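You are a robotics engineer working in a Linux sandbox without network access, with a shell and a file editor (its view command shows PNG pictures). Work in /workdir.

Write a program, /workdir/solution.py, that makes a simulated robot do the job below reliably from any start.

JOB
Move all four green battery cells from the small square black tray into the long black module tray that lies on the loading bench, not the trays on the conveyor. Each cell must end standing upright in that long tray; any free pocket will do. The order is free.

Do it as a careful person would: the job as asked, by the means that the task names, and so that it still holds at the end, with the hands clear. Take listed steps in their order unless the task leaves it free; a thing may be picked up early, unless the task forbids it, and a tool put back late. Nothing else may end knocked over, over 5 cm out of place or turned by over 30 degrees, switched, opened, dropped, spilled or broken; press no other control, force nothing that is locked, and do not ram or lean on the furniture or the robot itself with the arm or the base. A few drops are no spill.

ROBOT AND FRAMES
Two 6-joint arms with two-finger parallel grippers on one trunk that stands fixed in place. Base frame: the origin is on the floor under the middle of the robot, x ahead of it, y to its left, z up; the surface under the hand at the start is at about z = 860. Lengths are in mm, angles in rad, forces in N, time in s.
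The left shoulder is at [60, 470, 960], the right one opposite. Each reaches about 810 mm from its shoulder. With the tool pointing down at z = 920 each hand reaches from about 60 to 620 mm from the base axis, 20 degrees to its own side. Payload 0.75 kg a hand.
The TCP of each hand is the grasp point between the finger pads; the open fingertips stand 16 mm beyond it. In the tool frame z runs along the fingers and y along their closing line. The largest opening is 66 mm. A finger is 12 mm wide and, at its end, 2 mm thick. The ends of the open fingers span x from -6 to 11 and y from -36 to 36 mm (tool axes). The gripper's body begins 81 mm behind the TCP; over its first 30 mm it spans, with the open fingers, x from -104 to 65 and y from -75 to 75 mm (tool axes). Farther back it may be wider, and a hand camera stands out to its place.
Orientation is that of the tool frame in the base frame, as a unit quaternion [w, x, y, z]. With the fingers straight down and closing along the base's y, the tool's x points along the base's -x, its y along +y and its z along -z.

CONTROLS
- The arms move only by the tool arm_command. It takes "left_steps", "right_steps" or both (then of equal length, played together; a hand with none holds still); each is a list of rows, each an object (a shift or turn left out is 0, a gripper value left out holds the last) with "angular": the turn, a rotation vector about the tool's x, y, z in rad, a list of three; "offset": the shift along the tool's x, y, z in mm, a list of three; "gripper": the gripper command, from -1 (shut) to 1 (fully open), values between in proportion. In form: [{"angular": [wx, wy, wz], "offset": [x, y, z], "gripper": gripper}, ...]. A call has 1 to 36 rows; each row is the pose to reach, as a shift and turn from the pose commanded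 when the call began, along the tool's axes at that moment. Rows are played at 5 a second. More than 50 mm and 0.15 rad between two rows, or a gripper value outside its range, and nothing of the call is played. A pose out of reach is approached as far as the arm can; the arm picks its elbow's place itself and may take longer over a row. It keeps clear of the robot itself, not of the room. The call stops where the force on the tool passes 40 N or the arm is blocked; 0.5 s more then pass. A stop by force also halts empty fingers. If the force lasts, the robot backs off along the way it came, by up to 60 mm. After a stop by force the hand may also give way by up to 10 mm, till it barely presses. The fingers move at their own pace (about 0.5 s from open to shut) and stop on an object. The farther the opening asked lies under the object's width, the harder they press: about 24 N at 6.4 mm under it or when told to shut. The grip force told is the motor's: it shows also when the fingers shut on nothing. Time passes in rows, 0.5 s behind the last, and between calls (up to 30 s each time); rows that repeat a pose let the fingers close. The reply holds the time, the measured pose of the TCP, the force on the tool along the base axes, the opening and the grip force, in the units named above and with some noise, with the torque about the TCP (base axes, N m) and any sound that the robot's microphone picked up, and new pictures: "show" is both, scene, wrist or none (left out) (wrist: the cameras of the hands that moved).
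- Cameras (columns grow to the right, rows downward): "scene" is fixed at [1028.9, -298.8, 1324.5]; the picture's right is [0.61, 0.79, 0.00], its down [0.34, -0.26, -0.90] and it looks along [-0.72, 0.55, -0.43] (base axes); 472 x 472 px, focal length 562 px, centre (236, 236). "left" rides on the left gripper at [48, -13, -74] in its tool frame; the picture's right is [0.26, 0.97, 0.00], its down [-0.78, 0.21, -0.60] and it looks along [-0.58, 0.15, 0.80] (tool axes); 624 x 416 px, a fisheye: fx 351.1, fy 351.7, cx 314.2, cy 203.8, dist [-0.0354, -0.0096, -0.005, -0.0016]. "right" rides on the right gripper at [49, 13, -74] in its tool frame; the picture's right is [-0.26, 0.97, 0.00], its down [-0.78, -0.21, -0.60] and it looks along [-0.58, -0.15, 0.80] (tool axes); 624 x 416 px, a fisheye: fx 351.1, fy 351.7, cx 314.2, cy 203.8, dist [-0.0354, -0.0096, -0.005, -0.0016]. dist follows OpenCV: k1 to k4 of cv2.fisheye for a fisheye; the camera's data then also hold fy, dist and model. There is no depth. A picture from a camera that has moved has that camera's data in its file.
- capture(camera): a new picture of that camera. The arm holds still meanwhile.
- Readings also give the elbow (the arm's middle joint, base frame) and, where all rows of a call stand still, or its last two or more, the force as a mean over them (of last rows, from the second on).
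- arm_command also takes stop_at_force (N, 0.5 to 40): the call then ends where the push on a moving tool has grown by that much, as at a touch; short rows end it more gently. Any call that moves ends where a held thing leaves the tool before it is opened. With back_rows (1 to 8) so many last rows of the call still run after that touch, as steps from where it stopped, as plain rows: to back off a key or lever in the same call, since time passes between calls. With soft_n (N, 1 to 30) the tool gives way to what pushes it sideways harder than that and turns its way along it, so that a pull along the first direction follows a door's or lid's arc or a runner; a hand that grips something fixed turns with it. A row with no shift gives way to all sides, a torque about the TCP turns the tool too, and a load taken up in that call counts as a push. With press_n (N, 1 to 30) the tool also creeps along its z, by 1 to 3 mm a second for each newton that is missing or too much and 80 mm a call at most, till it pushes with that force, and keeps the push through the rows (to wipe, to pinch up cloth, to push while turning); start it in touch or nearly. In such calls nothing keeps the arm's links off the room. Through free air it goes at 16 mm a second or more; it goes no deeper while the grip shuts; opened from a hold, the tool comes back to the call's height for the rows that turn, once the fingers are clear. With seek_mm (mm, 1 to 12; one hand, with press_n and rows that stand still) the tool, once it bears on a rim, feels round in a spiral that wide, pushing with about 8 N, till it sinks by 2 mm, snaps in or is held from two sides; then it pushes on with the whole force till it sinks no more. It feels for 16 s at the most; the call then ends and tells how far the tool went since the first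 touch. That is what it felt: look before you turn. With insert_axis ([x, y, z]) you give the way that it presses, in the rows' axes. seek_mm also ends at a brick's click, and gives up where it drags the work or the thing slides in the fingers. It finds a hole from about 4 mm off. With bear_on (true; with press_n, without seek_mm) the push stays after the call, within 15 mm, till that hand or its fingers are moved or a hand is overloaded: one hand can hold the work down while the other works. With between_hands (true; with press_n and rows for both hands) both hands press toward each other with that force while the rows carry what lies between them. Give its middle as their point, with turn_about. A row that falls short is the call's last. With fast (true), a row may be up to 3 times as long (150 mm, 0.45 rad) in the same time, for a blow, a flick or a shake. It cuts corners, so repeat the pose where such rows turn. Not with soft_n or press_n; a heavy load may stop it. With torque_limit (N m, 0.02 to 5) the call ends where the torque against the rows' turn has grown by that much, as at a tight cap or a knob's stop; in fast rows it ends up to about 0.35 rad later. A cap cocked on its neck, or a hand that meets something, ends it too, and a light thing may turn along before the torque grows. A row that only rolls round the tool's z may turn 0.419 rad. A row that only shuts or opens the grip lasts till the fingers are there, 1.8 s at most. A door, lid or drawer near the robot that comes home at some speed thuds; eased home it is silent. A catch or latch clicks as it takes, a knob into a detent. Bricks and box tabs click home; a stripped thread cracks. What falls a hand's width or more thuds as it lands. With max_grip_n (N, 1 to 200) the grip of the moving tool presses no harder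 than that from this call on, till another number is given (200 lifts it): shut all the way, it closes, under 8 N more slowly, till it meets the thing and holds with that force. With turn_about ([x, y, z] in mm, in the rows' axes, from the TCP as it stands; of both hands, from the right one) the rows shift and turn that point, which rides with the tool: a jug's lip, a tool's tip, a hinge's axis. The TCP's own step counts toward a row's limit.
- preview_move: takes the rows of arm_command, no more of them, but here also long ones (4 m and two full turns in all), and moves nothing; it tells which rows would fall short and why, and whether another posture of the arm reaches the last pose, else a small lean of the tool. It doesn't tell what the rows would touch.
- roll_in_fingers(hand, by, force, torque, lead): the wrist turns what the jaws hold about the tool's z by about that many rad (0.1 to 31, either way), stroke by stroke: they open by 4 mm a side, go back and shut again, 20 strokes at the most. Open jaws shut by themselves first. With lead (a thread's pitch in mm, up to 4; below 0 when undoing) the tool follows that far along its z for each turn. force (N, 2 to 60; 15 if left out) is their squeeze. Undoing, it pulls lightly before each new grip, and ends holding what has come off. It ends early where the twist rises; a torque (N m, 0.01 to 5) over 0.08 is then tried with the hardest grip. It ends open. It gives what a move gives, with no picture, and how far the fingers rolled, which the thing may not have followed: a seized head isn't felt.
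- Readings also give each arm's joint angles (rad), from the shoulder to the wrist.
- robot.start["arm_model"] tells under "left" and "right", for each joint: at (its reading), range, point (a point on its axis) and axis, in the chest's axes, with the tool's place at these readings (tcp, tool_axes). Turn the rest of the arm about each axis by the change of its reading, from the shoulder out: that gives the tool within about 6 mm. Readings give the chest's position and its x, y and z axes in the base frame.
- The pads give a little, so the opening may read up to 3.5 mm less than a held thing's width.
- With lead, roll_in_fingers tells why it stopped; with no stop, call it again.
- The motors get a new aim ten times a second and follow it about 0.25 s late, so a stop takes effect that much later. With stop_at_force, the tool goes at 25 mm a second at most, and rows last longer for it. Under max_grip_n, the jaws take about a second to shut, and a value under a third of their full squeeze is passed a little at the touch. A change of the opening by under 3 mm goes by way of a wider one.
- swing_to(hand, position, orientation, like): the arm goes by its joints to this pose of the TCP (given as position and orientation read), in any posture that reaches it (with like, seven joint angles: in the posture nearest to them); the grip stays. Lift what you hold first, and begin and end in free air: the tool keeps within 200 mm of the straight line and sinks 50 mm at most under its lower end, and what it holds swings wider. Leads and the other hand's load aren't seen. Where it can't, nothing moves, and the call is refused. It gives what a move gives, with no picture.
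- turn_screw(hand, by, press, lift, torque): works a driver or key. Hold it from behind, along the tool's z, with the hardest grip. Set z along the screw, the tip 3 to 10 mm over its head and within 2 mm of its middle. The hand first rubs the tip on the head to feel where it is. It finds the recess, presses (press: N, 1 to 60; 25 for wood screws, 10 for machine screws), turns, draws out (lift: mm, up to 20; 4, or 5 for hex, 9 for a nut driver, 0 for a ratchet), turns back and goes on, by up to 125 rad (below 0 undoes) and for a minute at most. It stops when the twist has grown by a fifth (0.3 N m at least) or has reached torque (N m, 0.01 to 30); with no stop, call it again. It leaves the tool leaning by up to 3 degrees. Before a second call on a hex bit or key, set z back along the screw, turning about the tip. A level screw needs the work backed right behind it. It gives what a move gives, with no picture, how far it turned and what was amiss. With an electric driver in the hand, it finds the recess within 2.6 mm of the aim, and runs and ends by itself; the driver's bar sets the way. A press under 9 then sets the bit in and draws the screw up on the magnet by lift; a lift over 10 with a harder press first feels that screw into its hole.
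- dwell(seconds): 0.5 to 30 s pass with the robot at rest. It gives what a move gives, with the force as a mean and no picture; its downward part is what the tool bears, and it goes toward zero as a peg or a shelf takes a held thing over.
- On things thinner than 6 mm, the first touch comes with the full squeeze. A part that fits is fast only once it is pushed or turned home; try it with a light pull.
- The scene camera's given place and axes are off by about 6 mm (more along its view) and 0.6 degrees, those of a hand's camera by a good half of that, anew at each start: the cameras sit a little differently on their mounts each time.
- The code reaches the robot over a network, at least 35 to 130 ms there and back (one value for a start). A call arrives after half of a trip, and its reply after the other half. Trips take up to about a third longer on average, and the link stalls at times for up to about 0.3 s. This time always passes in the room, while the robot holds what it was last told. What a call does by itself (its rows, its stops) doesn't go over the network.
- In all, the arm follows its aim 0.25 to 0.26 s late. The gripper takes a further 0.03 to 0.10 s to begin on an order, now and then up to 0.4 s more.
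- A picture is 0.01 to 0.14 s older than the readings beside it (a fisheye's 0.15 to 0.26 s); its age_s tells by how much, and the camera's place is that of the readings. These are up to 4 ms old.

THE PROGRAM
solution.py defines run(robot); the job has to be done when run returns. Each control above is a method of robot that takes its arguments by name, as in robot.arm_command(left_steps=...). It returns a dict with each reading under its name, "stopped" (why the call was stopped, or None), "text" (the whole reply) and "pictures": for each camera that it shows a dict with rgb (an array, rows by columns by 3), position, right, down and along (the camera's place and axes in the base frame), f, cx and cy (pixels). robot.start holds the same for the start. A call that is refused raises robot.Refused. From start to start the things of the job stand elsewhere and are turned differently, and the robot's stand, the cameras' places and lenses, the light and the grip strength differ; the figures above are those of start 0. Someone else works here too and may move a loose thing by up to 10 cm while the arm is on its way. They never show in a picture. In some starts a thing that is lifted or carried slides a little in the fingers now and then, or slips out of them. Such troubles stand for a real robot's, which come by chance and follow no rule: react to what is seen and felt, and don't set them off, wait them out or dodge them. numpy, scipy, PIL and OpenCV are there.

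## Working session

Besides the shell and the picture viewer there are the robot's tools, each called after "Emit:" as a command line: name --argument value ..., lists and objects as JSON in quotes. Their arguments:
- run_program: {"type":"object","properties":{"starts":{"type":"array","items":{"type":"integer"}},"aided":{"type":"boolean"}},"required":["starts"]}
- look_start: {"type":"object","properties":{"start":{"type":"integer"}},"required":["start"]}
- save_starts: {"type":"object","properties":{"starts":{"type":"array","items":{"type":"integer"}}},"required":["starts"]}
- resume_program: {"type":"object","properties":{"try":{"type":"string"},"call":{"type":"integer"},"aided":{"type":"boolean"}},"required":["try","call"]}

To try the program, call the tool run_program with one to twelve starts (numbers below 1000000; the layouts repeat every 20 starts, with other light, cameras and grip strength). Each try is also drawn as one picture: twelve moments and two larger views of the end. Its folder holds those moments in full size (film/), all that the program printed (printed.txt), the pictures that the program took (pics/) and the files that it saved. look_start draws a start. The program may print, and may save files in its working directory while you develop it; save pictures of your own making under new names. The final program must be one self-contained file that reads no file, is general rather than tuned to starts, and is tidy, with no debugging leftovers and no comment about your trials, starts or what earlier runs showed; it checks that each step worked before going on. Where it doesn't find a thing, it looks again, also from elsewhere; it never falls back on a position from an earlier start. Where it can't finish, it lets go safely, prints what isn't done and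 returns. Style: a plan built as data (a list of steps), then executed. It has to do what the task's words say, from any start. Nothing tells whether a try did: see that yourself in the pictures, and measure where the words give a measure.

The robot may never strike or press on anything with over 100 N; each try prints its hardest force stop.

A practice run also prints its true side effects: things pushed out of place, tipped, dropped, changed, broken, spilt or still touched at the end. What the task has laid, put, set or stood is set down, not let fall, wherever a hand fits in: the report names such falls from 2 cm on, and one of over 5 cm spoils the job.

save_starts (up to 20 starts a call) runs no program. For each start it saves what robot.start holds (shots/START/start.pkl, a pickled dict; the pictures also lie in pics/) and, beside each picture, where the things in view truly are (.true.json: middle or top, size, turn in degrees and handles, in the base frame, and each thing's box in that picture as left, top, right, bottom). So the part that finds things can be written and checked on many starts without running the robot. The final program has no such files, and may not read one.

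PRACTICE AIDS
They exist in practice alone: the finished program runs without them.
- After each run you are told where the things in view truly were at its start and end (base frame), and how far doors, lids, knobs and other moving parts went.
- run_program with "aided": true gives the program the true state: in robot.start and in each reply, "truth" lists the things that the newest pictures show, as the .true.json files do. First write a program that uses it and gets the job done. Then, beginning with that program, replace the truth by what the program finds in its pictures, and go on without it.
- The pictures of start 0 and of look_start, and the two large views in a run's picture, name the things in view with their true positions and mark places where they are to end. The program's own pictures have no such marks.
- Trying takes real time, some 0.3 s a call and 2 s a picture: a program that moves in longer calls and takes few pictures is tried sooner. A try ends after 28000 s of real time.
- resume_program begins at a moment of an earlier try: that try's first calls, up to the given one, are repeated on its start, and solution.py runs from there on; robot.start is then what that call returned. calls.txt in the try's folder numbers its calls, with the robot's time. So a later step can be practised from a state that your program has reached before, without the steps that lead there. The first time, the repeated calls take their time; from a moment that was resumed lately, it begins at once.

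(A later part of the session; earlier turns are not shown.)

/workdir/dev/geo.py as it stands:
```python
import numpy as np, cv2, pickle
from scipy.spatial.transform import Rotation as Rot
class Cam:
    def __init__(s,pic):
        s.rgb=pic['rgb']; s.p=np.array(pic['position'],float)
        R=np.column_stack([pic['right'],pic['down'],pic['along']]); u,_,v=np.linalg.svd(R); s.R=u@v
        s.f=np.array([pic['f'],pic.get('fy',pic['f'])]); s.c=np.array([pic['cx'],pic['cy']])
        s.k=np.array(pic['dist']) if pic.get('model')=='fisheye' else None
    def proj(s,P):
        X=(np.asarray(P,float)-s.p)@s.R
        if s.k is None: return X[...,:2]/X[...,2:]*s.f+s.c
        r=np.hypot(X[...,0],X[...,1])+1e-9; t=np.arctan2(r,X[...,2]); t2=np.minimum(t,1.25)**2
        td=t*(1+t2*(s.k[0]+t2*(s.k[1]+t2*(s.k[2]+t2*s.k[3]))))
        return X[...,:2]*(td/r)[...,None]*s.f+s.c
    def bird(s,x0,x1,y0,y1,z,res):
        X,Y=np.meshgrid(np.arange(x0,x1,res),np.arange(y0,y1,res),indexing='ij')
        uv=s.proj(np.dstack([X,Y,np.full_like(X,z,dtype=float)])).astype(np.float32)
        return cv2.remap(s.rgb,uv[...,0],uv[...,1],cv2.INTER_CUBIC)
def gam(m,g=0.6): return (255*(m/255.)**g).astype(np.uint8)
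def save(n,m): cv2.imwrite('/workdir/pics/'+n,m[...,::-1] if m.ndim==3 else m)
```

View /workdir/pics/a.png

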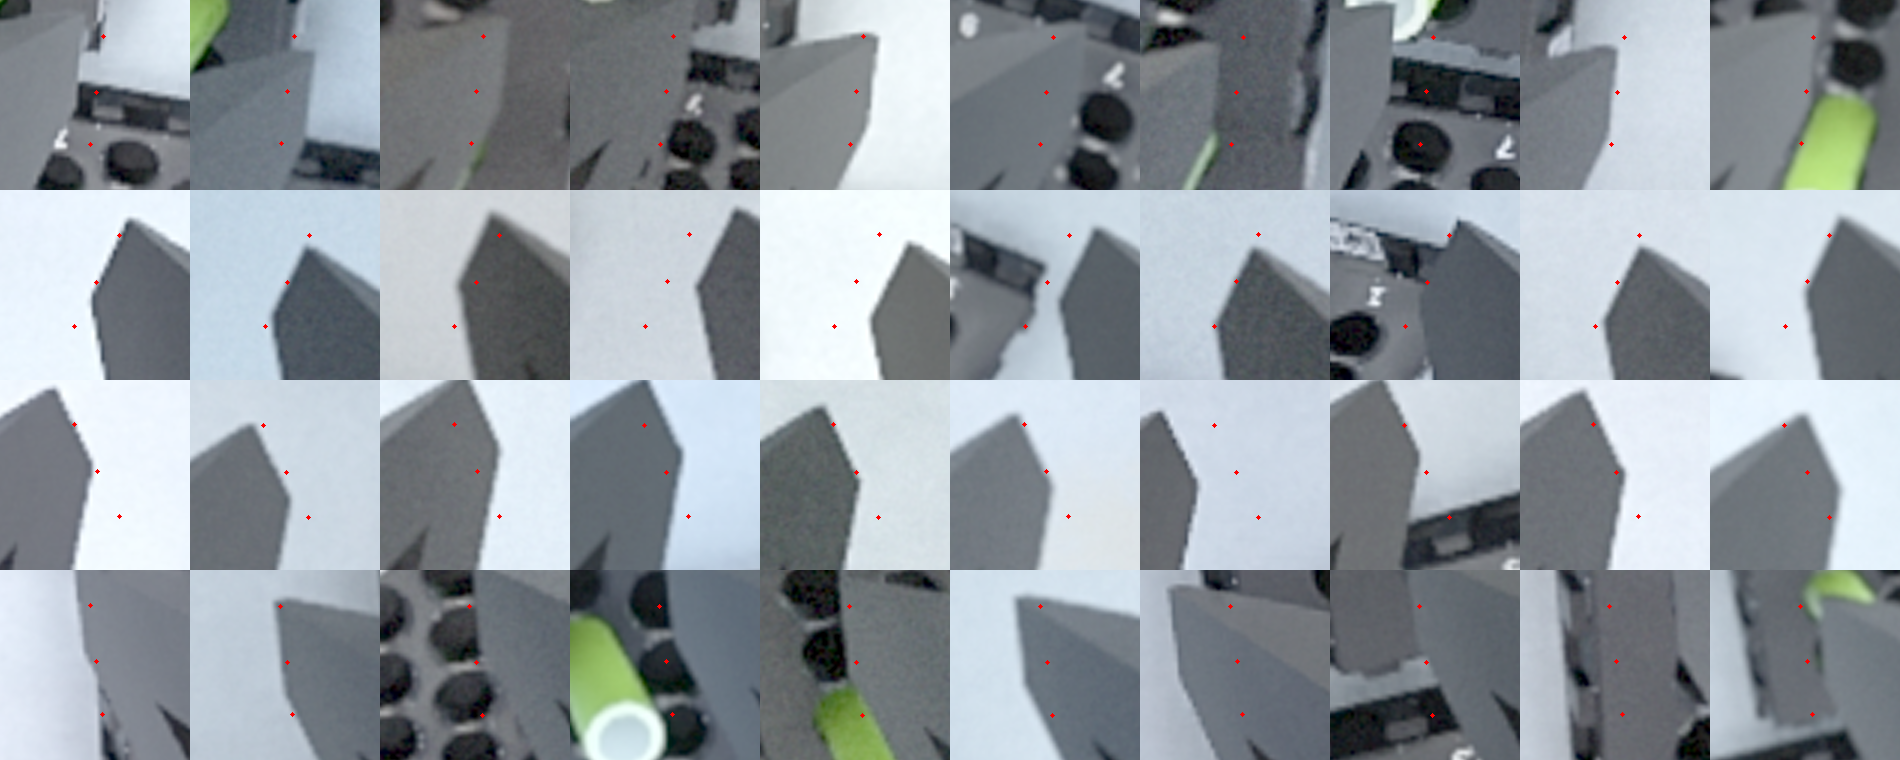

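```bash
cd /workdir/dev; cat > vis.py <<'EOF'
import copy
from dataclasses import dataclass, field

import cv2
import numpy as np
from scipy import ndimage
from scipy.optimize import least_squares
from scipy.spatial import cKDTree
from scipy.spatial.transform import Rotation

# The parts, in mm.
BENCH_Z = 860.0
TRAY_TOP_Z = BENCH_Z + 20.0
THROAT_Z = TRAY_TOP_Z - 1.5          # where a pocket's chamfer ends and its dark bore begins
FLOOR_Z = BENCH_Z + 6.0
POCKET_R = 9.3
ROW_PITCH, COLUMN_PITCH = 20.6, 24.7  # neighbouring columns are staggered by half a row
ROWS = 8
COLUMNS = {"square": 6, "long": 20}
CELL_R, CELL_LENGTH = 9.0, 65.0
UP = np.array([0.0, 0.0, 1.0])


def unit(v):
    return v / np.linalg.norm(v, axis=-1, keepdims=True)


def turn(rotvec):
    return Rotation.from_rotvec(rotvec).as_matrix()


def rotvec_of(matrix):
    return Rotation.from_matrix(matrix).as_rotvec()


class Camera:
    """A picture with its lens and its pose (p, R) in some frame."""

    def __init__(self, picture):
        self.rgb = picture["rgb"]
        self.p = np.array(picture["position"], float)
        u, _, vt = np.linalg.svd(np.column_stack([picture["right"], picture["down"], picture["along"]]))
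        self.R = u @ vt
        self.f = np.array([picture["f"], picture.get("fy", picture["f"])])
        self.c = np.array([picture["cx"], picture["cy"]])
        self.k = np.array(picture["dist"]) if picture.get("model") == "fisheye" else None
        self.size = np.array(self.rgb.shape[1::-1])
        rgb = self.rgb.astype(np.float32)
        self.shade = np.log(rgb.mean(2) + 10)
        red, green, blue = np.moveaxis(cv2.GaussianBlur(rgb, (0, 0), 0.7), 2, 0)
        self.lime = green - blue
        self.green = (self.lime > 0.33 * green + 8) & (red < 0.93 * green) & (red > 0.4 * green)

    def at(self, p, R):
        moved = copy.copy(self)
        moved.p, moved.R = p, R
        return moved

    def _stretch(self, angle):
        return np.polyval([*self.k[::-1], 1.0], np.minimum(angle, 1.25) ** 2)

    def project(self, points):
        local = (np.asarray(points) - self.p) @ self.R
        if self.k is None:
            return local[..., :2] / np.maximum(local[..., 2:], 1e-3) * self.f + self.c
        radius = np.hypot(local[..., 0], local[..., 1]) + 1e-9
        angle = np.arctan2(radius, local[..., 2])
        return local[..., :2] * (angle * self._stretch(angle) / radius)[..., None] * self.f + self.c

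    def rays(self, pixels):
        xy = (np.asarray(pixels, float) - self.c) / self.f
        if self.k is None:
            return unit(np.concatenate([xy, np.ones_like(xy[..., :1])], -1)) @ self.R.T
        radius = angle = np.linalg.norm(xy, axis=-1, keepdims=True) + 1e-9
        for _ in range(8):
            angle = radius / self._stretch(angle)
        return np.concatenate([xy * np.sin(angle) / radius, np.cos(angle)], -1) @ self.R.T

    def on_level(self, pixels, z):
        rays = self.rays(pixels)
        return self.p + rays * ((z - self.p[2]) / np.minimum(rays[..., 2:], -0.05))

    def inside(self, pixels, margin=1):
        return ((pixels >= margin) & (pixels <= self.size - 1 - margin)).all(-1)

    @staticmethod
    def sample(image, pixels):
        return ndimage.map_coordinates(image, [pixels[..., 1], pixels[..., 0]], output=float, order=1, mode="nearest")


def ring(count):
    angles = np.linspace(0, 2 * np.pi, count, endpoint=False)
    return np.column_stack([np.cos(angles), np.sin(angles), np.zeros(count)])


def find_pockets(cam):
    """Centres of the empty pockets in view: dark discs of the right size at tray height."""
    grid = np.stack(np.meshgrid(*(np.linspace(0, n - 1, 12) for n in cam.size)), -1)
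    footprint = cam.on_level(grid, THROAT_Z)[..., :2].reshape(-1, 2)
    reach = min(2.0 * (cam.p[2] - THROAT_Z), 450.0)
    low = np.maximum(footprint.min(0), cam.p[:2] - reach)
    high = np.minimum(footprint.max(0), cam.p[:2] + reach)
    if (high - low).min() < 40:
        return np.zeros((0, 3))
    xs, ys = np.meshgrid(np.arange(low[0], high[0]), np.arange(low[1], high[1]), indexing="ij")
    level = np.dstack([xs, ys, np.full_like(xs, THROAT_Z)])
    pixels = cam.project(level).astype(np.float32)
    plan_view = cv2.remap(cam.shade, pixels, None, cv2.INTER_LINEAR)

    radius = np.hypot(*np.mgrid[-12:13, -12:13])
    weight = (radius < 11.3) / (radius < 11.3).sum()
    disc = np.tanh((radius - POCKET_R + 0.4) / 0.9)
    disc -= (disc * weight).sum()
    disc /= np.sqrt((disc ** 2 * weight).sum())

    def smear(image, kernel):
        return cv2.filter2D(image.astype(np.float32), -1, kernel.astype(np.float32))

    variance = smear(plan_view ** 2, weight) - smear(plan_view, weight) ** 2
    match = smear(plan_view, weight * disc) / np.sqrt(np.maximum(variance, 0) + 0.002)
    match[smear(cam.inside(pixels), weight) < 0.99] = 0
    centres = level[(match == ndimage.maximum_filter(match, 13)) & (match > 0.42)]
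    return fit_rims(cam, centres) if len(centres) else centres


def fit_rims(cam, centres):
    """Shifts each centre to the middle of the rim round it, and drops those without a round rim."""
    spokes, radii = ring(32), np.arange(6.0, 12.1, 0.2)
    design = np.column_stack([spokes[:, :2], np.ones(len(spokes))])
    centres = centres.copy()
    for _ in range(2):
        profile = cam.sample(cam.shade, cam.project(centres[:, None, None] + spokes[:, None] * radii[:, None]))
        rim = radii[ndimage.gaussian_filter1d(profile, 2, axis=2, order=1, mode="nearest").argmax(2)]
        weight = np.ones_like(rim)
        for _ in range(4):
            circle = np.linalg.solve(np.einsum("na,ai,aj->nij", weight, design, design),
                                     ((weight * rim) @ design)[..., None])[..., 0]
            weight = 1 / (1 + ((rim - circle @ design.T) / 0.5) ** 2)
        centres[:, :2] += circle[:, :2]
    return centres[weight.mean(1) > 0.58]


def link_pockets(pockets):
    """Groups pockets into patches of lattice: (members, their (half row, column) numbers, yaw), largest first."""
    if len(pockets) < 8:
        return []
    xy = pockets[:, :2]
    tree = cKDTree(xy)
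    steps = xy[tree.query(xy, 2)[1][:, 1]] - xy
    free, patches = set(range(len(xy))), []
    for seed in np.argsort([-len(near) for near in tree.query_ball_point(xy, 45)]):
        along = steps[seed]
        if seed not in free or not 0.78 < np.hypot(*along) / ROW_PITCH < 1.22:
            continue
        across = np.array([-along[1], along[0]]) * COLUMN_PITCH / ROW_PITCH
        numbers, queue = {seed: (0, 0)}, [seed]
        for here in queue:
            for di, dj in ((2, 0), (-2, 0), (1, 1), (1, -1), (-1, 1), (-1, -1)):
                miss, there = tree.query(xy[here] + along * di / 2 + across * dj)
                if miss < 4.2 and there in free and there not in numbers:
                    numbers[there] = (numbers[here][0] + di, numbers[here][1] + dj)
                    queue.append(there)
        if len(numbers) >= 8:
            free -= set(numbers)
            patches.append((np.array(queue), np.array(list(numbers.values())), np.arctan2(along[1], along[0])))
    return sorted(patches, key=lambda patch: -len(patch[0]))


def lattice(pose, numbers):
    """Places of the sites with these (half row, column) numbers in a lattice at pose (x, y, yaw)."""
    local = np.asarray(numbers) * [ROW_PITCH / 2, COLUMN_PITCH]
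    cos, sin = np.cos(pose[2]), np.sin(pose[2])
    xy = pose[:2] + local @ np.array([[cos, sin], [-sin, cos]])
    return np.concatenate([xy, np.full_like(xy[..., :1], THROAT_Z)], -1)


def level_camera(cam, pivot):
    """Corrects the camera's tilt (about pivot) and height so that the pockets form true lattices.

    Gives the camera, the pockets and each patch's (pose, numbers); no patches where none is seen."""
    guess = cam
    for _ in range(3):
        pockets = find_pockets(cam)
        patches = link_pockets(pockets)
        if not patches:
            return guess, pockets, []
        pixels = cam.project(pockets)
        distance = np.linalg.norm(pockets - cam.p, axis=1, keepdims=True)

        def posed(x):
            tilt = turn([x[0] / 100, x[1] / 100, 0])
            return guess.at(pivot + tilt @ (guess.p - pivot) + x[2] * UP, tilt @ guess.R)

        def misses(x):
            trial = posed(x)
            parts = [((trial.project(lattice(pose, numbers)) - pixels[members]) * (distance[members] / 200) ** 0.5).ravel()
                     for (members, numbers, _), pose in zip(patches, x[3:].reshape(-1, 3))]
            return np.concatenate([*parts, x[:3] * [0.03, 0.03, 0.01]])

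        start = [0, 0, 0] + [v for members, _, yaw in patches for v in (*pockets[members[0], :2], yaw)]
        rough = least_squares(misses, start, x_scale="jac", loss="soft_l1", f_scale=2.0, max_nfev=25)
        best = least_squares(misses, rough.x, x_scale="jac", loss="cauchy", f_scale=0.4, max_nfev=25).x
        before, cam = cam, posed(best)
        if np.linalg.norm(rotvec_of(cam.R @ before.R.T)) < 0.015 and abs(cam.p[2] - before.p[2]) < 4:
            break
    pockets = cam.on_level(pixels, THROAT_Z)
    good = []
    for (members, numbers, _), pose in zip(patches, best[3:].reshape(-1, 3)):
        fits = np.linalg.norm(lattice(pose, numbers) - pockets[members], axis=1) < 1.2
        if fits.sum() >= 8 and fits.mean() > 0.7:
            good.append((pose, numbers[fits]))
    return (cam if good else guess), pockets, good
EOF
cat > t1.py <<'EOF'
import pickle,time
from vis import *
from geo import save,gam
ims=[]
for i in range(20):
  st=pickle.load(open(f'../shots/{i}/start.pkl','rb'))
  for h in ['left','right']:
    t=time.time(); c0=Camera(st['pictures'][h]); c,P,G=level_camera(c0,np.array(st[h+'_position']))
    res=[np.median(cKDTree(P).query(lattice(*g))[0]).round(2) for g in G]
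    print(i,h[0],len(P),[len(g[1]) for g in G],res,[round(np.degrees(g[0][2])%180) for g in G],'dz %.1f'%(c.p-c0.p)[2],np.degrees(rotvec_of(c.R@c0.R.T)).round(1)[:2],'%.2fs'%(time.time()-t))
EOF
export OMP_NUM_THREADS=1 OPENBLAS_NUM_THREADS=1; time python3 t1.py | sed 's/np.float64//g'
```

```text
0 l 76 [49, 20] [(0.2), (0.16)] [180, 180] dz -3.4 [ 4.1 -0.8] 2.52s
0 r 101 [65, 27] [(0.2), (0.13)] [178, 178] dz 2.3 [-1.3 -0.5] 2.12s
1 l 93 [73, 16] [(0.17), (0.16)] [179, 179] dz 3.0 [-1.   1.6] 1.83s
1 r 87 [61, 18] [(0.22), (0.1)] [1, 1] dz 2.3 [0.8 2.8] 2.13s
2 l 62 [30, 27] [(0.2), (0.26)] [1, 1] dz 1.9 [ 1.7 -2.9] 2.07s
2 r 76 [40, 29] [(0.19), (0.15)] [180, 180] dz -0.1 [ 0.1 -2.4] 1.65s
3 l 80 [58, 11] [(0.2), (0.22)] [178, 178] dz 2.1 [-1.9  1.5] 1.64s
3 r 106 [65, 25, 8] [(0.28), (0.19), (0.23)] [1, 1, 1] dz -2.2 [-0.2 -1.7] 2.22s
4 l 96 [65, 25] [(0.24), (0.27)] [0, 0] dz 5.7 [1.6 0.6] 1.91s
4 r 71 [40, 13] [(0.22), (0.17)] [178, 178] dz 5.7 [-0. -1.] 2.00s
5 l 61 [25, 11, 10] [(0.22), (0.25), (0.15)] [1, 0, 1] dz -0.3 [1.  1.2] 1.97s
5 r 96 [71, 23] [(0.17), (0.09)] [178, 178] dz -3.6 [-1.3 -0.9] 1.73s
6 l 73 [40, 19] [(0.33), (0.24)] [0, 0] dz -0.9 [ 0.7 -0.3] 1.31s
6 r 115 [82, 22, 8] [(0.19), (0.13), (0.23)] [180, 180, 179] dz 5.2 [0.4 2.3] 1.78s
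7 l 97 [64, 21] [(0.33), (0.12)] [0, 1] dz 5.5 [ 0.5 -0.9] 1.50s
7 r 94 [71, 15] [(0.19), (0.14)] [179, 179] dz -7.5 [-0.3  2.1] 1.57s
8 l 94 [55, 32] [(0.23), (0.17)] [5, 5] dz -1.2 [0.6 0. ] 0.96s
8 r 89 [62, 24] [(0.23), (0.16)] [7, 7] dz -1.6 [-1.7 -0.6] 1.91s
9 l 119 [88, 21] [(0.31), (0.21)] [1, 2] dz -3.4 [-0.4 -0.9] 2.00s
9 r 73 [43, 23] [(0.25), (0.14)] [178, 178] dz -5.8 [-4.9 -2.4] 1.76s
10 l 95 [50, 32] [(0.27), (0.2)] [174, 174] dz 4.5 [-5.2 -1.6] 2.10s
10 r 5 [] [] [] dz 0.0 [0. 0.] 0.99s
11 l 73 [46, 19] [(0.28), (0.17)] [1, 1] dz 0.4 [2.1 0.8] 1.93s
11 r 79 [54, 19] [(0.17), (0.11)] [179, 179] dz -5.0 [-2.5 -1.8] 1.67s
12 l 91 [59, 25] [(0.22), (0.15)] [3, 3] dz -5.3 [ 1.1 -2.2] 1.96s
12 r 80 [55, 24] [(0.17), (0.1)] [178, 178] dz 0.2 [-1.5  0.8] 1.72s
13 l 50 [30, 12] [(0.16), (0.2)] [5, 5] dz 1.1 [5.5 1.3] 2.16s
13 r 65 [41, 14] [(0.19), (0.15)] [1, 1] dz 6.9 [-0.7  2.8] 1.90s
14 l 86 [63, 17] [(0.2), (0.13)] [0, 0] dz -6.1 [ 1.3 -3.2] 1.68s
14 r 90 [69, 14] [(0.16), (0.11)] [1, 1] dz 5.4 [1.6 2.1] 1.13s
15 l 57 [19, 15, 12] [(0.16), (0.28), (0.19)] [177, 177, 177] dz 4.0 [2.9 2.4] 1.26s
15 r 81 [53, 17, 8] [(0.22), (0.12), (0.36)] [179, 178, 179] dz 2.6 [-1.7 -0.6] 1.11s
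16 l 76 [50, 24] [(0.19), (0.13)] [178, 178] dz 3.1 [-2.9  2.6] 1.25s
16 r 99 [71, 18] [(0.21), (0.16)] [177, 177] dz -8.1 [-0.5 -1.1] 1.15s
17 l 71 [66] [(0.15)] [4] dz -10.9 [2.9 0.2] 1.32s
17 r 99 [75, 20] [(0.21), (0.13)] [3, 2] dz 5.7 [1.2 2.4] 1.64s
18 l 110 [76, 26] [(0.28), (0.18)] [179, 178] dz -0.0 [ 2.5 -2.3] 1.32s
18 r 115 [69, 31] [(0.31), (0.21)] [2, 2] dz 3.8 [-0.3 -0.3] 0.62s
19 l 87 [67] [(0.18)] [180] dz -5.5 [ 1.  -2.5] 1.18s
19 r 79 [60, 10] [(0.13), (0.16)] [2, 2] dz -0.7 [-1.5 -0.7] 1.17s
real	1m7.742s
user	1m0.304s
sys	0m7.338s
```

```bash
cd /workdir/dev; cat > kin.py <<'EOF'
import numpy as np
from vis import *
J6=[0,1,3,4,5,6]
def quatR(q): return Rotation.from_quat([*q[1:],q[0]]).as_matrix()
class Model:
    def __init__(s,m,chest):
        s.at=np.array(m['at'])[J6]; s.pt=np.array(m['point'])[J6]+chest; s.ax=unit(np.array(m['axis'])[J6]); s.tcp=np.array(m['tcp'])+chest
        u,_,v=np.linalg.svd(np.array(m['tool_axes']).T); s.R=u@v
    def fk(s,q):
        R=np.eye(3); t=np.zeros(3); ax=[];pt=[]
        for a,p,d in zip(s.ax,s.pt,q-s.at):
            ax.append(R@a); pt.append(R@p+t)
            r=turn(a*d); t=t+R@(p-r@p); R=R@r
        p=R@s.tcp+t; ax=np.array(ax); pt=np.array(pt)
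        return p,R@s.R,np.vstack([np.cross(ax,p-pt).T,ax.T])
EOF
cat > t2.py <<'EOF'
import pickle,sys
from kin import *
np.set_printoptions(suppress=True,linewidth=200,precision=1,sign=' ',floatmode='fixed')
st,L=pickle.load(open('../runs/002_start0/log.pkl','rb'))
M=Model(st['arm_model']['left'],np.array([0,0,960.]))
qp=M.at
for tag,cp,cR,r in L:
    q=np.array(r['left_joint angles'])[J6]; p,R,J=M.fk(q)
    rp=np.array(r['left_position']); rR=quatR(r['left_orientation'])
    e=np.linalg.solve(J,np.r_[rp-cp,rotvec_of(rR@cR.T)])
    qc=q-e
    print('%-8s'%tag[:8],'fk',p-rp,'dqc',(qc-qp)*1000,'e',e*1000); qp=qc
EOF
python3 t2.py
```

```text
high     fk [ 0.3 -0.2  0.0] dqc [ 182.2   62.3   18.1   -1.2  -92.5 -538.1] e [-3.9 -5.5 -4.7 -0.1  5.8  6.2]
high lea fk [-0.1  0.0 -0.6] dqc [ -21.9  274.1 -312.0   45.8  440.0   -9.0] e [ 3.9 -7.6  5.3 -3.9 -4.2  3.1]
mid      fk [ 0.3 -0.0  0.3] dqc [ -39.3  -52.5  287.0  -44.7 -634.3  -53.6] e [ 1.2 28.9 -9.7 -1.2 12.0  0.7]
mid      fk [ 0.2  0.1  0.9] dqc [ -63.1  100.6 -149.7    1.5   47.3  -61.0] e [ 3.4 -8.7  5.1 -0.7  1.8  2.8]
same     fk [ 0.0 -0.3  0.5] dqc [ 1.3  2.2 -2.0 -1.2  2.4 -0.6] e [ 2.0 -6.9  2.1  0.4  0.4  1.3]
low      fk [ 0.1  0.3 -0.3] dqc [ -1.9  11.6  85.7   2.1 -98.7  -0.2] e [ -1.0  -8.5 -16.6  -1.6  15.1  -1.4]
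x+       fk [ 0.5  0.2  0.0] dqc [-0.9  5.3 -9.0 -2.0  5.8 -0.9] e [ -0.1 -11.8  -4.6  -1.6   6.3  -0.5]
x+       fk [-0.1  0.2 -0.4] dqc [-1.4  3.0 -3.1  1.2  2.5 -2.3] e [  1.2 -11.8   0.5  -2.8   3.8   1.7]
x+       fk [ 0.1  0.3  0.1] dqc [-1.0  1.4 -4.1 -1.4  1.0 -2.1] e [ 0.3 -9.2  2.6 -1.4  2.9 -0.2]
x+       fk [ 0.1  0.1 -0.0] dqc [-1.4  0.9 -0.8  0.5 -3.5 -1.5] e [ 1.6 -7.0  3.4 -1.9  4.4  1.3]
x+       fk [-0.2 -0.2 -0.2] dqc [-0.0  3.6 -5.1 -1.2  3.1 -0.8] e [ 0.7 -8.6  5.4 -0.7  1.3  0.1]
x+       fk [-0.4 -0.2  0.3] dqc [-1.5  3.5 -7.0  0.7  5.4 -1.6] e [  2.1 -12.0  10.4  -1.4  -2.1   1.7]
x-       fk [ 0.1  0.5 -0.6] dqc [-0.4 -1.4  5.1 -0.0 -1.8  1.6] e [ 0.6 -8.7  5.2 -1.4 -0.3  0.1]
x-       fk [ 0.3  0.3 -0.1] dqc [ 1.4 -3.1  3.1 -0.0 -2.0  1.4] e [-0.9 -5.6  0.2 -1.4  1.7 -1.3]
x-       fk [ 0.3  0.3  0.0] dqc [ 1.4 -2.7  3.8 -0.0 -1.1  1.4] e [-2.3 -2.9 -3.6 -1.4  2.8 -2.7]
x-       fk [-0.1 -0.2 -0.1] dqc [ 2.5 -4.4  7.0  1.2 -5.2  0.3] e [-2.8  1.5 -8.7 -2.6  6.0 -3.0]
x-       fk [-0.1 -0.2  0.1] dqc [ 1.4 -2.7  3.5 -0.0 -0.8  1.4] e [ -4.2   4.2 -12.2  -2.6   6.8  -4.5]
x-       fk [ 0.7  0.2  0.1] dqc [ 0.1 -1.7  3.0 -1.4 -2.0  3.2] e [ -3.3   5.9 -10.2  -1.2   6.8  -5.7]
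x-       fk [-0.3  0.2 -0.5] dqc [ 2.8 -2.5  5.7  0.5  0.4  2.7] e [-4.2  8.4 -6.8 -1.7  5.4 -6.4]
x-       fk [-0.0 -0.1  0.2] dqc [ 2.0 -3.5  3.0 -1.4 -2.2  2.3] e [-4.2 12.0 -6.8 -0.3  5.6 -6.7]
x-       fk [-0.2  0.3 -0.5] dqc [ 0.2 -1.2  4.1  1.9  0.4 -1.1] e [-2.4 13.2 -6.9 -2.2  5.2 -4.5]
x-       fk [-0.4  0.1 -0.1] dqc [ 2.1 -2.8  3.0 -0.0 -0.2  3.2] e [ -1.5  16.0 -10.0  -2.1   5.4  -3.7]
x-       fk [-0.2 -0.2 -0.3] dqc [ 1.6 -2.8  5.2  0.5 -4.8  1.5] e [ -3.1  18.9 -10.2  -2.6   7.3  -5.2]
x-       fk [-0.2  0.0 -0.2] dqc [ 1.5 -2.6  3.6 -0.8  0.2  0.7] e [-0.6 21.5 -8.8 -1.8  5.1 -2.8]
z+       fk [-0.2 -0.3  0.5] dqc [ 0.1 -2.8 -5.0  1.2  5.2 -0.2] e [-0.7 22.3 -1.7 -2.9 -0.2 -2.7]
z+       fk [ 0.0  0.1  0.3] dqc [-0.4 -0.6 -4.9 -1.5  6.8  0.9] e [ 0.7 22.9  3.2 -1.4 -2.0 -1.5]
z+       fk [-0.0 -0.0 -0.1] dqc [ 0.4 -1.8 -2.8 -0.3  3.3  0.5] e [ 0.3 24.8  6.0 -1.1 -0.3 -2.0]
z+       fk [-0.2 -0.0  0.1] dqc [ 0.2  0.2 -7.7  0.0 10.5  0.2] e [ 0.1 24.6  9.7 -1.1 -3.8 -2.2]
z+       fk [ 0.1  0.1 -0.7] dqc [-0.7 -0.7 -3.2  0.4  3.4 -0.8] e [ 0.9 25.3 11.9 -1.6 -2.3 -1.4]
z+       fk [ 0.2 -0.4  0.5] dqc [ 0.8 -1.1 -9.0 -0.4  8.6  0.9] e [ 0.0 24.4  7.9 -1.1 -1.8 -2.3]
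z-       fk [-0.0 -0.3  0.1] dqc [-0.2  0.6  7.3  0.7 -8.0 -0.4] e [ 0.3 23.8  0.6 -1.9  4.2 -2.0]
z-       fk [-0.1 -0.0  0.2] dqc [ 0.1  1.5  4.2 -1.2 -4.1  0.4] e [ 0.1 22.3 -3.6 -0.7  7.3 -2.3]
z-       fk [ 0.1 -0.0  0.1] dqc [-0.6  1.1  5.4  1.0 -7.3 -0.8] e [ 0.8 21.2 -8.9 -1.7  5.6 -1.5]
z-       fk [-0.1  0.1 -0.3] dqc [-0.2  0.7  7.3  0.7 -8.2 -0.3] e [  1.0  20.5 -14.3  -2.4   9.8  -1.1]
z-       fk [-0.3  0.1 -0.5] dqc [ 0.7  3.1  2.5 -1.1 -2.0  0.9] e [ 0.2 17.3 -5.7 -1.3  1.8 -2.0]
z-       fk [ 0.2 -0.1  0.3] dqc [ -0.8  -1.2   6.0   1.1 -10.4  -1.0] e [ 1.0 17.5 -6.7 -2.5  5.1 -1.1]
y+       fk [ 0.1  0.2  0.2] dqc [-1.8 -2.5  4.0 -0.7 -0.4 -0.7] e [ 1.8 20.0 -7.8 -1.7  5.6 -0.4]
y+       fk [-0.1  0.3 -0.2] dqc [-1.2 -1.2  3.3 -0.8  0.0 -1.1] e [ 3.0 21.2 -5.0 -1.0  3.5  0.7]
y+       fk [ 0.1  0.0  0.1] dqc [-2.4 -1.2  0.8  1.9  0.7 -2.8] e [ 3.4 22.4 -4.8 -2.9  2.8  1.5]
y+       fk [-0.2  0.2 -0.7] dqc [-0.9 -2.2  5.8 -1.4 -2.4 -0.6] e [ 2.3 24.6 -4.7 -1.5  4.2  0.1]
y+       fk [ 0.0  0.3 -0.5] dqc [-2.3 -3.1  4.2  0.4 -2.5 -5.3] e [ 2.6 27.7 -3.8 -2.0  4.7  2.4]
y+       fk [ 0.0 -0.2  0.1] dqc [-0.9 -3.5  3.2  0.0 -2.7 -1.9] e [ 2.5 27.2 -4.0 -2.0  5.4  2.2]
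mod      fk [-0.4 -0.2 -0.1] dqc [-303.8   80.5 -223.9    0.1  146.5    4.0] e [ 5.3 -8.3  5.9  2.0  1.9 -1.7]
mod low  fk [ 0.0  0.1 -0.2] dqc [  -1.2   22.2  133.3    0.8 -157.6   -2.1] e [  3.6 -10.5  -7.3   1.1  13.5   0.3]
mod lean fk [ 0.0  0.6  0.2] dqc [   0.3 -185.7  312.5   -2.8 -426.0    0.9] e [ -0.7  33.1 -10.8   4.9  14.5  -3.5]
mod lean fk [-0.3 -0.0 -0.8] dqc [ 0.6  1.3  1.4  2.3 -2.0  1.8] e [-2.3 26.8 -1.2  8.6  2.5 -9.4]
mod yaw0 fk [ 0.1  0.3 -0.3] dqc [  -1.1  185.4 -315.3    0.6  429.6  416.0] e [-0.2 -6.6  5.1  1.1 -1.1 -4.4]
```

```bash
cd /workdir/dev; cat > arm0.py <<'EOF'
from vis import *
JOINTS = [0, 1, 3, 4, 5, 6]
PLAY = np.array([3.0, 16.0, 5.5, 3.0, 4.0, 4.0]) / 1000
def tool_axes(yaw, lean):
    return turn(yaw * UP) @ turn([0, -lean, 0]) @ np.diag([-1.0, 1.0, -1.0])
class Arm:
    def __init__(self, robot, side):
        self.robot, self.side, self.reply = robot, side, robot.start
        model, chest = robot.start["arm_model"][side], np.array(robot.start["chest position"])
        self.home = np.array(model["at"])[JOINTS]
        self.limits = np.array(model["range"])[JOINTS]
        self.points = np.array(model["point"])[JOINTS] + chest
        self.axes = unit(np.array(model["axis"])[JOINTS])
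        self.home_p = np.array(model["tcp"]) + chest
        self.home_R = Rotation.from_matrix(np.array(model["tool_axes"]).T).as_matrix()
        self.shoulder = self.points[1]
        self.lead = np.zeros(6)
        self.tilt, self.rise = np.eye(3), 0.0
    def read(self, name): return self.reply[f"{self.side}_{name}"]
    def forward(self, angles):
        R, shift, axes, points = np.eye(3), np.zeros(3), [], []
        for axis, point, step in zip(self.axes, self.points, turn(self.axes * (angles - self.home)[:, None])):
            axes.append(R @ axis); points.append(R @ point + shift)
            shift, R = shift + R @ (point - step @ point), R @ step
        p = R @ self.home_p + shift
        return p, R @ self.home_R, np.vstack([np.cross(axes, p - np.array(points)).T, np.transpose(axes)])
    def solve(self, p, R, angles):
        for _ in range(30):
            here, axes, jacobian = self.forward(angles)
            miss = np.concatenate([p - here, rotvec_of(R @ axes.T)])
            if np.abs(miss * [1, 1, 1, 300, 300, 300]).max() < 0.02: return angles
            step = np.linalg.lstsq(jacobian, miss, rcond=None)[0]
            angles = np.clip(angles + step / max(1, np.abs(step).max() / 0.3), *self.limits.T)
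        return None
    def read_pose(self):
        w, x, y, z = self.read("orientation")
        return np.array(self.read("position")), Rotation.from_quat([x, y, z, w]).as_matrix()
    def pose(self):
        p, R = self.read_pose()
        return p + self.rise * UP, self.tilt @ R
    def angles(self):
        return self.solve(*self.read_pose(), np.array(self.read("joint angles"))[JOINTS])
    def move(self, p, R, pace=25, hold=1, grip=None, tag='', **options):
        p0, R0 = self.read_pose()
        shift, twist = p - self.rise * UP - p0, rotvec_of(self.tilt.T @ R @ R0.T)
        count = int(np.ceil(max(np.linalg.norm(shift) / pace, np.linalg.norm(twist) / 0.08, 1)))
        first = angles = self.angles()
        base_p, base_R, _ = self.forward(angles + self.lead)
        lead, rows = self.lead, []
        for part in np.arange(1, count + 1) / count:
            last, angles = angles, self.solve(p0 + part * shift, turn(part * twist) @ R0, angles)
            lead = np.clip(lead + (angles - last) * PLAY / 0.001, -PLAY, PLAY)
            aim_p, aim_R, _ = self.forward(angles + lead)
            rows.append({"offset": ((aim_p - base_p) @ base_R).tolist(), "angular": rotvec_of(base_R.T @ aim_R).tolist()})
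        if grip is not None: rows[0]["gripper"] = grip
        self.reply = self.robot.arm_command(**{f"{self.side}_steps": rows + rows[-1:] * hold}, **options)
        now = self.angles()
        moved = np.abs(now - first) > 0.002
        self.lead = np.where(moved & (np.abs(lead) >= PLAY), lead, np.clip(lead + angles - now, -PLAY, PLAY))
        p1, R1 = self.pose()
        print('%-7s'%tag, self.reply['time_s'], p.round(1), 'err', (p1 - p).round(1), 'dq', ((angles-first)*1000).round(0), 'eq', ((now - angles) * 1000).round(1), 'F', self.read('wrist_force'), self.read('grip_width'), self.reply['stopped'] or '')
    def look(self):
        self.reply = self.robot.capture(camera=self.side) | {}
        return self.reply
class Rec:
    def __init__(s,robot): s._r=robot; s.start=robot.start; s.Refused=robot.Refused; s.log=[]
    def __getattr__(s,n):
        def f(**k):
            r=getattr(s._r,n)(**k); s.log.append((n,k,r)); return r
        return f
EOF
cat > ../solution.py <<'EOF'
import os,sys,pickle
os.environ['OMP_NUM_THREADS']='1'; os.environ['OPENBLAS_NUM_THREADS']='1'
sys.path.insert(0,'/workdir/dev')
from arm0 import *
np.set_printoptions(suppress=True,linewidth=220)
def run(robot):
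    robot=Rec(robot)
    try: go(robot)
    finally: pickle.dump((robot.start,robot.log),open('log.pkl','wb'))
def look(a):
    r=a.robot.capture(camera=a.side)
    if not hasattr(a,'said'): a.said=1; print(r.keys())
    c0=Camera(r['pictures'][a.side]); p,R=a.read_pose()
    c,P,G=level_camera(c0,p)
    if G: a.tilt=c.R@c0.R.T; a.rise=(c.p-p-a.tilt@(c0.p-p))[2]
    print('   look',[len(g[1]) for g in G],[round(np.degrees(g[0][2])%180,1) for g in G],'rise %.1f'%a.rise,np.degrees(rotvec_of(a.tilt)).round(2))
    return c,P,G
def cells(c,G):
    out=[]
    for pose,num in G:
        ij=np.array([(i,j) for i in range(num[:,0].min()-6,num[:,0].max()+7) for j in range(num[:,1].min()-2,num[:,1].max()+3) if (i+j)%2==0])
        S=lattice(pose,ij)
        side=unit(np.cross(S-c.p,UP))
        pts=S[:,None,None]+side[:,None,None]*np.linspace(-7,7,5)[:,None,None]+UP*np.linspace(2,35,8)[:,None]
        g=c.sample(c.green.astype(np.float32),c.project(pts)).mean((1,2))
        out+=[(g[k],S[k]) for k in np.nonzero(g>0.5)[0]]
    return out
def go(robot):
    T=[np.array(t['centre']) for t in robot.start['truth'] if 'cell' in t['name']]
    M=[np.array(t['top']) for t in robot.start['truth'] if 'top' in t][0]
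    sg=1 if np.mean(T,0)[1]>0 else -1
    a=Arm(robot,'left' if sg>0 else 'right')
    c=max(T,key=lambda t:t[0]+sg*t[1]); d=c-a.shoulder; yaw=np.arctan2(d[1],d[0]); R=tool_axes(yaw,0); fw=unit(d*[1,1,0])
    a.move(np.array([300,sg*420,1000.]),tool_axes(0,0),tag='bare'); look(a)
    a.move(np.array([300,sg*420,1000.]),tool_axes(0,0),tag='bare',grip=-0.48,hold=4); look(a)
    a.move(np.array([*c[:2],1030.])-fw*50,R,tag='over',grip=1)
    for z,b in ((990,20),(965,0),(950,0)):
        cam,P,G=look(a)
        C=cells(cam,G); C=[x for x in C if np.linalg.norm(x[1][:2]-c[:2])<35]; print('   ',[(round(x[0],2),x[1].round(1)) for x in C])
        if C: c=max(C,key=lambda x:x[0])[1]
        a.move(np.array([*c[:2],z])-fw*b,R,tag='near')
    a.move(np.array([*c[:2],930]),R,tag='down',pace=10)
    a.move(np.array([*c[:2],917]),R,tag='down',pace=10); look(a)
    a.move(*a.pose(),tag='grip',grip=-1,hold=4); look(a)
    p,R=a.pose()
    a.move(p+UP*10,R,tag='up',pace=5)
    a.move(p+UP*30,R,tag='up',pace=10); look(a)
    a.move(p+UP*50,R,tag='up',pace=10); look(a)
    t=np.array([M[0]-45,M[1]+sg*160,975]); d=t-a.shoulder; R=tool_axes(np.arctan2(d[1],d[0]),0)
    a.move(t,R,tag='carry'); cam,P,G=look(a)
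    t=P[np.argmin(np.linalg.norm(P[:,:2]-t[:2],axis=1))]
    for z in (955,945,938,935):
        a.move(np.array([*t[:2],z]),R,tag='lower',pace=8); look(a)
    a.move(np.array([*t[:2],917]),R,tag='in',pace=4); look(a)
    a.move(np.array([*t[:2],912]),R,tag='in',pace=4); look(a)
    a.move(*a.pose(),tag='open',grip=0.2,hold=4); look(a)
    a.move(np.array([*t[:2],990]),R,tag='up',pace=15); look(a)
EOF
```

```text
(no output)
```

Emit:
run_program --starts '[0]' --aided true

```text
start 0: the program ran to its end; ended at 50 s after 39 calls; force stops 0; side effects: none; picture: runs/003_start0/film.png
truly, at the start (base frame, mm): green battery cell middle [400.0, 171.0, 898.0], turned 180.0 degrees; module tray top [548.0, 110.0, 866.0], turned 180.0 degrees; green battery cell middle [276.0, 171.0, 898.0], turned 180.0 degrees; green battery cell middle [389.0, 48.0, 898.0], turned -180.0 degrees; green battery cell middle [266.0, 48.0, 898.0], turned 180.0 degrees; spare tray middle [343.0, 110.0, 870.0], turned 180.0 degrees; module tray middle [548.0, 110.0, 870.0], turned 180.0 degrees; kitchen scale tare button middle [709.0, 205.0, 879.0], slid to -0.0 (shut 0.0, open 2.0)
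truly, at the end (base frame, mm): green battery cell middle [512.0, 270.0, 898.0], turned -162.0 degrees; module tray top [548.0, 110.0, 866.0], turned 180.0 degrees; green battery cell middle [274.0, 171.0, 898.0], turned -179.0 degrees; green battery cell middle [388.0, 50.0, 898.0], turned -179.0 degrees; green battery cell middle [265.0, 48.0, 898.0], turned -179.0 degrees; module tray middle [548.0, 110.0, 870.0], turned 180.0 degrees; kitchen scale tare button middle [709.0, 205.0, 879.0], slid to -0.0 (shut 0.0, open 2.0); spare tray middle [341.0, 111.0, 870.0], turned -179.0 degrees; kitchen scale middle [795.0, 260.0, 869.0], turned -90.0 degrees; scan button middle [782.0, 40.0, 890.0], slid to -0.0 (shut 0.0, open 4.0); code reader middle [788.0, 40.0, 876.0], turned 180.0 degrees; marker pen middle [730.0, -100.0, 869.0], turned -96.0 degrees; reject tray middle [843.0, 550.0, 873.0], turned 180.0 degrees
truly, parts that move: kitchen scale tare button slides from 0 (shut) to 2 (open) mm: -0 at the start, -0 to -0 on the way, -0 at the end; scan button slides from 0 (shut) to 4 (open) mm: -0 at the start, -0 to -0 on the way, -0 at the end
-0. -11. -19.  -1.  29.   2.] eq [ 0.9  9.   5.3 -1.6  5.3  1.9] F [0.8, 0.2, -10.2] 17.0 
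up      25.6 [394.9 167.8 946.6] err [-1.3  0.1 -0.9] dq [ -1. -27. -46.   1.  54.   2.] eq [ 1.1 -0.4  3.6  1.3  0.3  7. ] F [0.3, -0.2, -8.8] 17.0 
   look [21, 20, 10] [np.float64(1.2), np.float64(2.0), np.float64(1.1)] rise -4.6 [ 3.75 -0.92 -0.  ]
up      28.1 [394.9 167.8 966.6] err [ 0.1  0.5 -0.1] dq [ -1. -15. -50.  -2.  62.  -3.] eq [ -1.6  -6.7  10.7   1.5 -12.7  -6.1] F [1.0, -1.8, -9.3] 17.0 
   look [31, 23, 12] [np.float64(0.9), np.float64(1.9), np.float64(0.9)] rise -4.6 [ 3.73 -0.96 -0.  ]
carry   31.4 [503. 270. 975.] err [ 0.5 -0.8  5.1] dq [-312.  142. -250.   11.  135.   -7.] eq [ -6.4  -1.7 -13.3  18.4  11.3  -2.3] F [-20.2, 8.4, -7.1] 17.0 
   look [40] [np.float64(0.6)] rise -3.6 [ 4.3   0.47 -0.  ]
lower   34.5 [509.7 267.8 955. ] err [ 1.2 -1.  -2.7] dq [  6.  17.  59. -18. -99.  -4.] eq [ 2.6  4.8  1.2 -4.3 -9.3 -4.8] F [5.7, -2.0, 5.2] 17.0 
   look [38] [np.float64(0.8)] rise -2.7 [ 4.24  0.41 -0.  ]
lower   36.6 [509.7 267.8 945. ] err [ 0.2 -0.3  1.1] dq [ -2.   3.  23.   4. -21.   3.] eq [ 1.7 -0.3 -3.4 -3.3  2.4  7.4] F [4.3, -1.3, 5.7] 17.0 
   look [30] [np.float64(0.8)] rise -2.9 [4.21 0.45 0.  ]
lower   38.4 [509.7 267.8 938. ] err [-0.7  0.5  0.3] dq [ -1.   5.  19.   3. -23.  -8.] eq [-4.  -0.4 -0.2  8.9  4.7 -8.9] F [3.9, -2.2, 7.3] 17.0 
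   look [29] [np.float64(0.9)] rise -3.2 [4.18 0.41 0.  ]
lower   40.2 [509.7 267.8 935. ] err [0.3 0.1 1.3] dq [  4.   3.   5.  -9. -11.   9.] eq [ 2.2 -2.  -1.4 -6.8  0.4 10.7] F [2.9, -1.0, 5.5] 17.0 
   look [29] [np.float64(0.9)] rise -2.6 [ 4.15  0.41 -0.  ]
in      42.9 [509.7 267.8 917. ] err [0.2 1.1 0.9] dq [ -2.  17.  39.   7. -54. -14.] eq [-2.8  0.1 -3.2  1.2  5.6 -6.1] F [0.4, -0.6, 6.1] 17.0 
   look [24] [np.float64(1.2)] rise -3.3 [4.14 0.57 0.  ]
in      44.7 [509.7 267.8 912. ] err [0.9 0.8 4.4] dq [  3.   2.  14.  -2. -21.   6.] eq [-1.4 -8.3 -1.3 -2.2  0.7 -1.8] F [12.7, -5.0, 17.3] 17.0 
   look [20] [np.float64(1.2)] rise -3.3 [ 4.11  0.68 -0.  ]
open    47.1 [510.6 268.6 916.4] err [-1.5 -0.7 -4.9] dq [0. 0. 0. 0. 0. 0.] eq [ 3.7  5.3  7.7 -3.  -6.6  2. ] F [1.4, 1.0, 5.2] 40.1 
   look [20, 12] [np.float64(1.2), np.float64(1.1)] rise -3.2 [ 4.04  0.26 -0.  ]
up      49.8 [509.7 267.8 990. ] err [-1.3  0.2 -4.6] dq [  -3.  -37. -204.    3.  249.   15.] eq [-1.   4.1  8.8  4.  -2.4  7.2] F [-2.6, 0.1, -8.4] 40.1 
   look [52] [np.float64(0.4)] rise -4.1 [4.26 0.18 0.  ]
```

```bash
cd /workdir; head -22 runs/003_start0/printed.txt | sed 's/np.float64//g'; cd dev; python3 -c "
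from geo import *
st,L=pickle.load(open('../runs/003_start0/log.pkl','rb'))
P=[r['pictures']['left']['rgb'] for n,k,r in L if n=='capture']
print(len(P))
ims=[P[i] for i in (1,4,5,6,7,9,13,15,16)]
save('a.png',gam(np.vstack([np.hstack(ims[r*3:r*3+3]) for r in range(3)]),0.7))
"
```

```text
bare    2.5 [ 300.  420. 1000.] err [ 1.8 -2.1 -0.3] dq [-457. -300.  657.    1. -365. -455.] eq [ 2.4  5.5 -3.6  5.6 -5.1  3.3] F [13.2, -4.3, 4.3] 66.0 
dict_keys(['stopped', 'text', 'taken', 'truth', 'pictures'])
   look [] [] rise 0.0 [0. 0. 0.]
bare    5.3 [ 300.  420. 1000.] err [-1.1  0.1 -0.7] dq [-2. -6.  4. -6.  5. -3.] eq [-4.  -5.4  6.9  5.6 -4.7 -1.2] F [12.5, -4.1, 1.8] 17.3 
   look [] [] rise 0.0 [0. 0. 0.]
over    8.9 [ 362.5  204.  1030. ] err [-4.3  1.9 -4.5] dq [ 520.  509. -659.   -6.  153. -204.] eq [ 6.3 -1.  16.5 -5.5  3.7 -0.3] F [-11.7, 11.2, -6.9] 65.6 
   look [67, 21, 12] [(0.3), (0.5), (0.5)] rise -2.4 [ 3.92 -1.09  0.  ]
    [((0.54), array([402.7, 166.7, 878.5])), ((1.0), array([393.4, 167.1, 878.5]))]
near    12.0 [378.3 180.3 990. ] err [ 1.8 -1.3  1.2] dq [ -19.   87.   -9.   71. -128.  -23.] eq [ -1.9   6.2 -12.7   3.3   5.8  -0.9] F [-10.4, 8.7, -2.2] 65.6 
   look [47, 23, 20] [(0.8), (0.8), (1.0)] rise -3.8 [ 3.84 -0.91  0.  ]
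    [((0.96), array([394.1, 167.4, 878.5]))]
near    14.8 [394.1 167.4 965. ] err [ 0.4 -1.2 -0.2] dq [  2.  75. -27.  -6. -49.  -1.] eq [ 2.1  2.1 -2.4 -1.4 -2.6 -0.2] F [-12.0, 12.2, -2.9] 65.6 
   look [53, 25, 17] [(1.0), (1.0), (1.1)] rise -3.8 [ 3.77 -0.9  -0.  ]
    [((0.92), array([393.9, 167.3, 878.5]))]
near    17.0 [393.9 167.3 950. ] err [1.  1.  2.6] dq [ -1.   9.  36.   1. -42.  -1.] eq [-2.8 -1.1 -7.4 -1.   9.6 -4.6] F [2.5, -1.9, 6.1] 65.6 
down    18.4 [393.9 167.3 930. ] err [ 0.5 -0.4 -2.5] dq [  3.  19.  49.   2. -69.   1.] eq [ -1.9   2.6   4.9   4.5 -10.3  -0.1] F [1.2, -1.1, 5.9] 65.6 
down    19.6 [393.9 167.3 917. ] err [0.7 0.  0.6] dq [  2.  11.  19.  -4. -28.  -2.] eq [-0.2  3.1 -7.2 -2.4  7.5  2.2] F [3.3, -2.6, 7.7] 65.6 
   look [17, 14, 9] [(1.3), (1.6), (1.4)] rise -3.5 [ 3.81 -0.89  0.  ]
grip    22.3 [394.6 167.3 917.9] err [ 0.3  0.5 -0.6] dq [0. 0. 0. 0. 0. 0.] eq [ 0.7 -0.   2.  -4.7 -2.6  2.2] F [6.0, -3.5, 8.6] 17.0 
   look [16, 12] [(1.4), (1.3)] rise -4.2 [ 3.76 -0.92  0.  ]
up      24.2 [394.9 167.8 926.6] err [-2.3  1.8 -5.6] dq [ -0. -11. -19.  -1.  29.   2.] eq [ 0.9  9.   5.3 -1.6  5.3  1.9] F [0.8, 0.2, -10.2] 17.0 
up      25.6 [394.9 167.8 946.6] err [-1.3  0.1 -0.9] dq [ -1. -27. -46.   1.  54.   2.] eq [ 1.1 -0.4  3.6  1.3  0.3  7. ] F [0.3, -0.2, -8.8] 17.0 
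18
```

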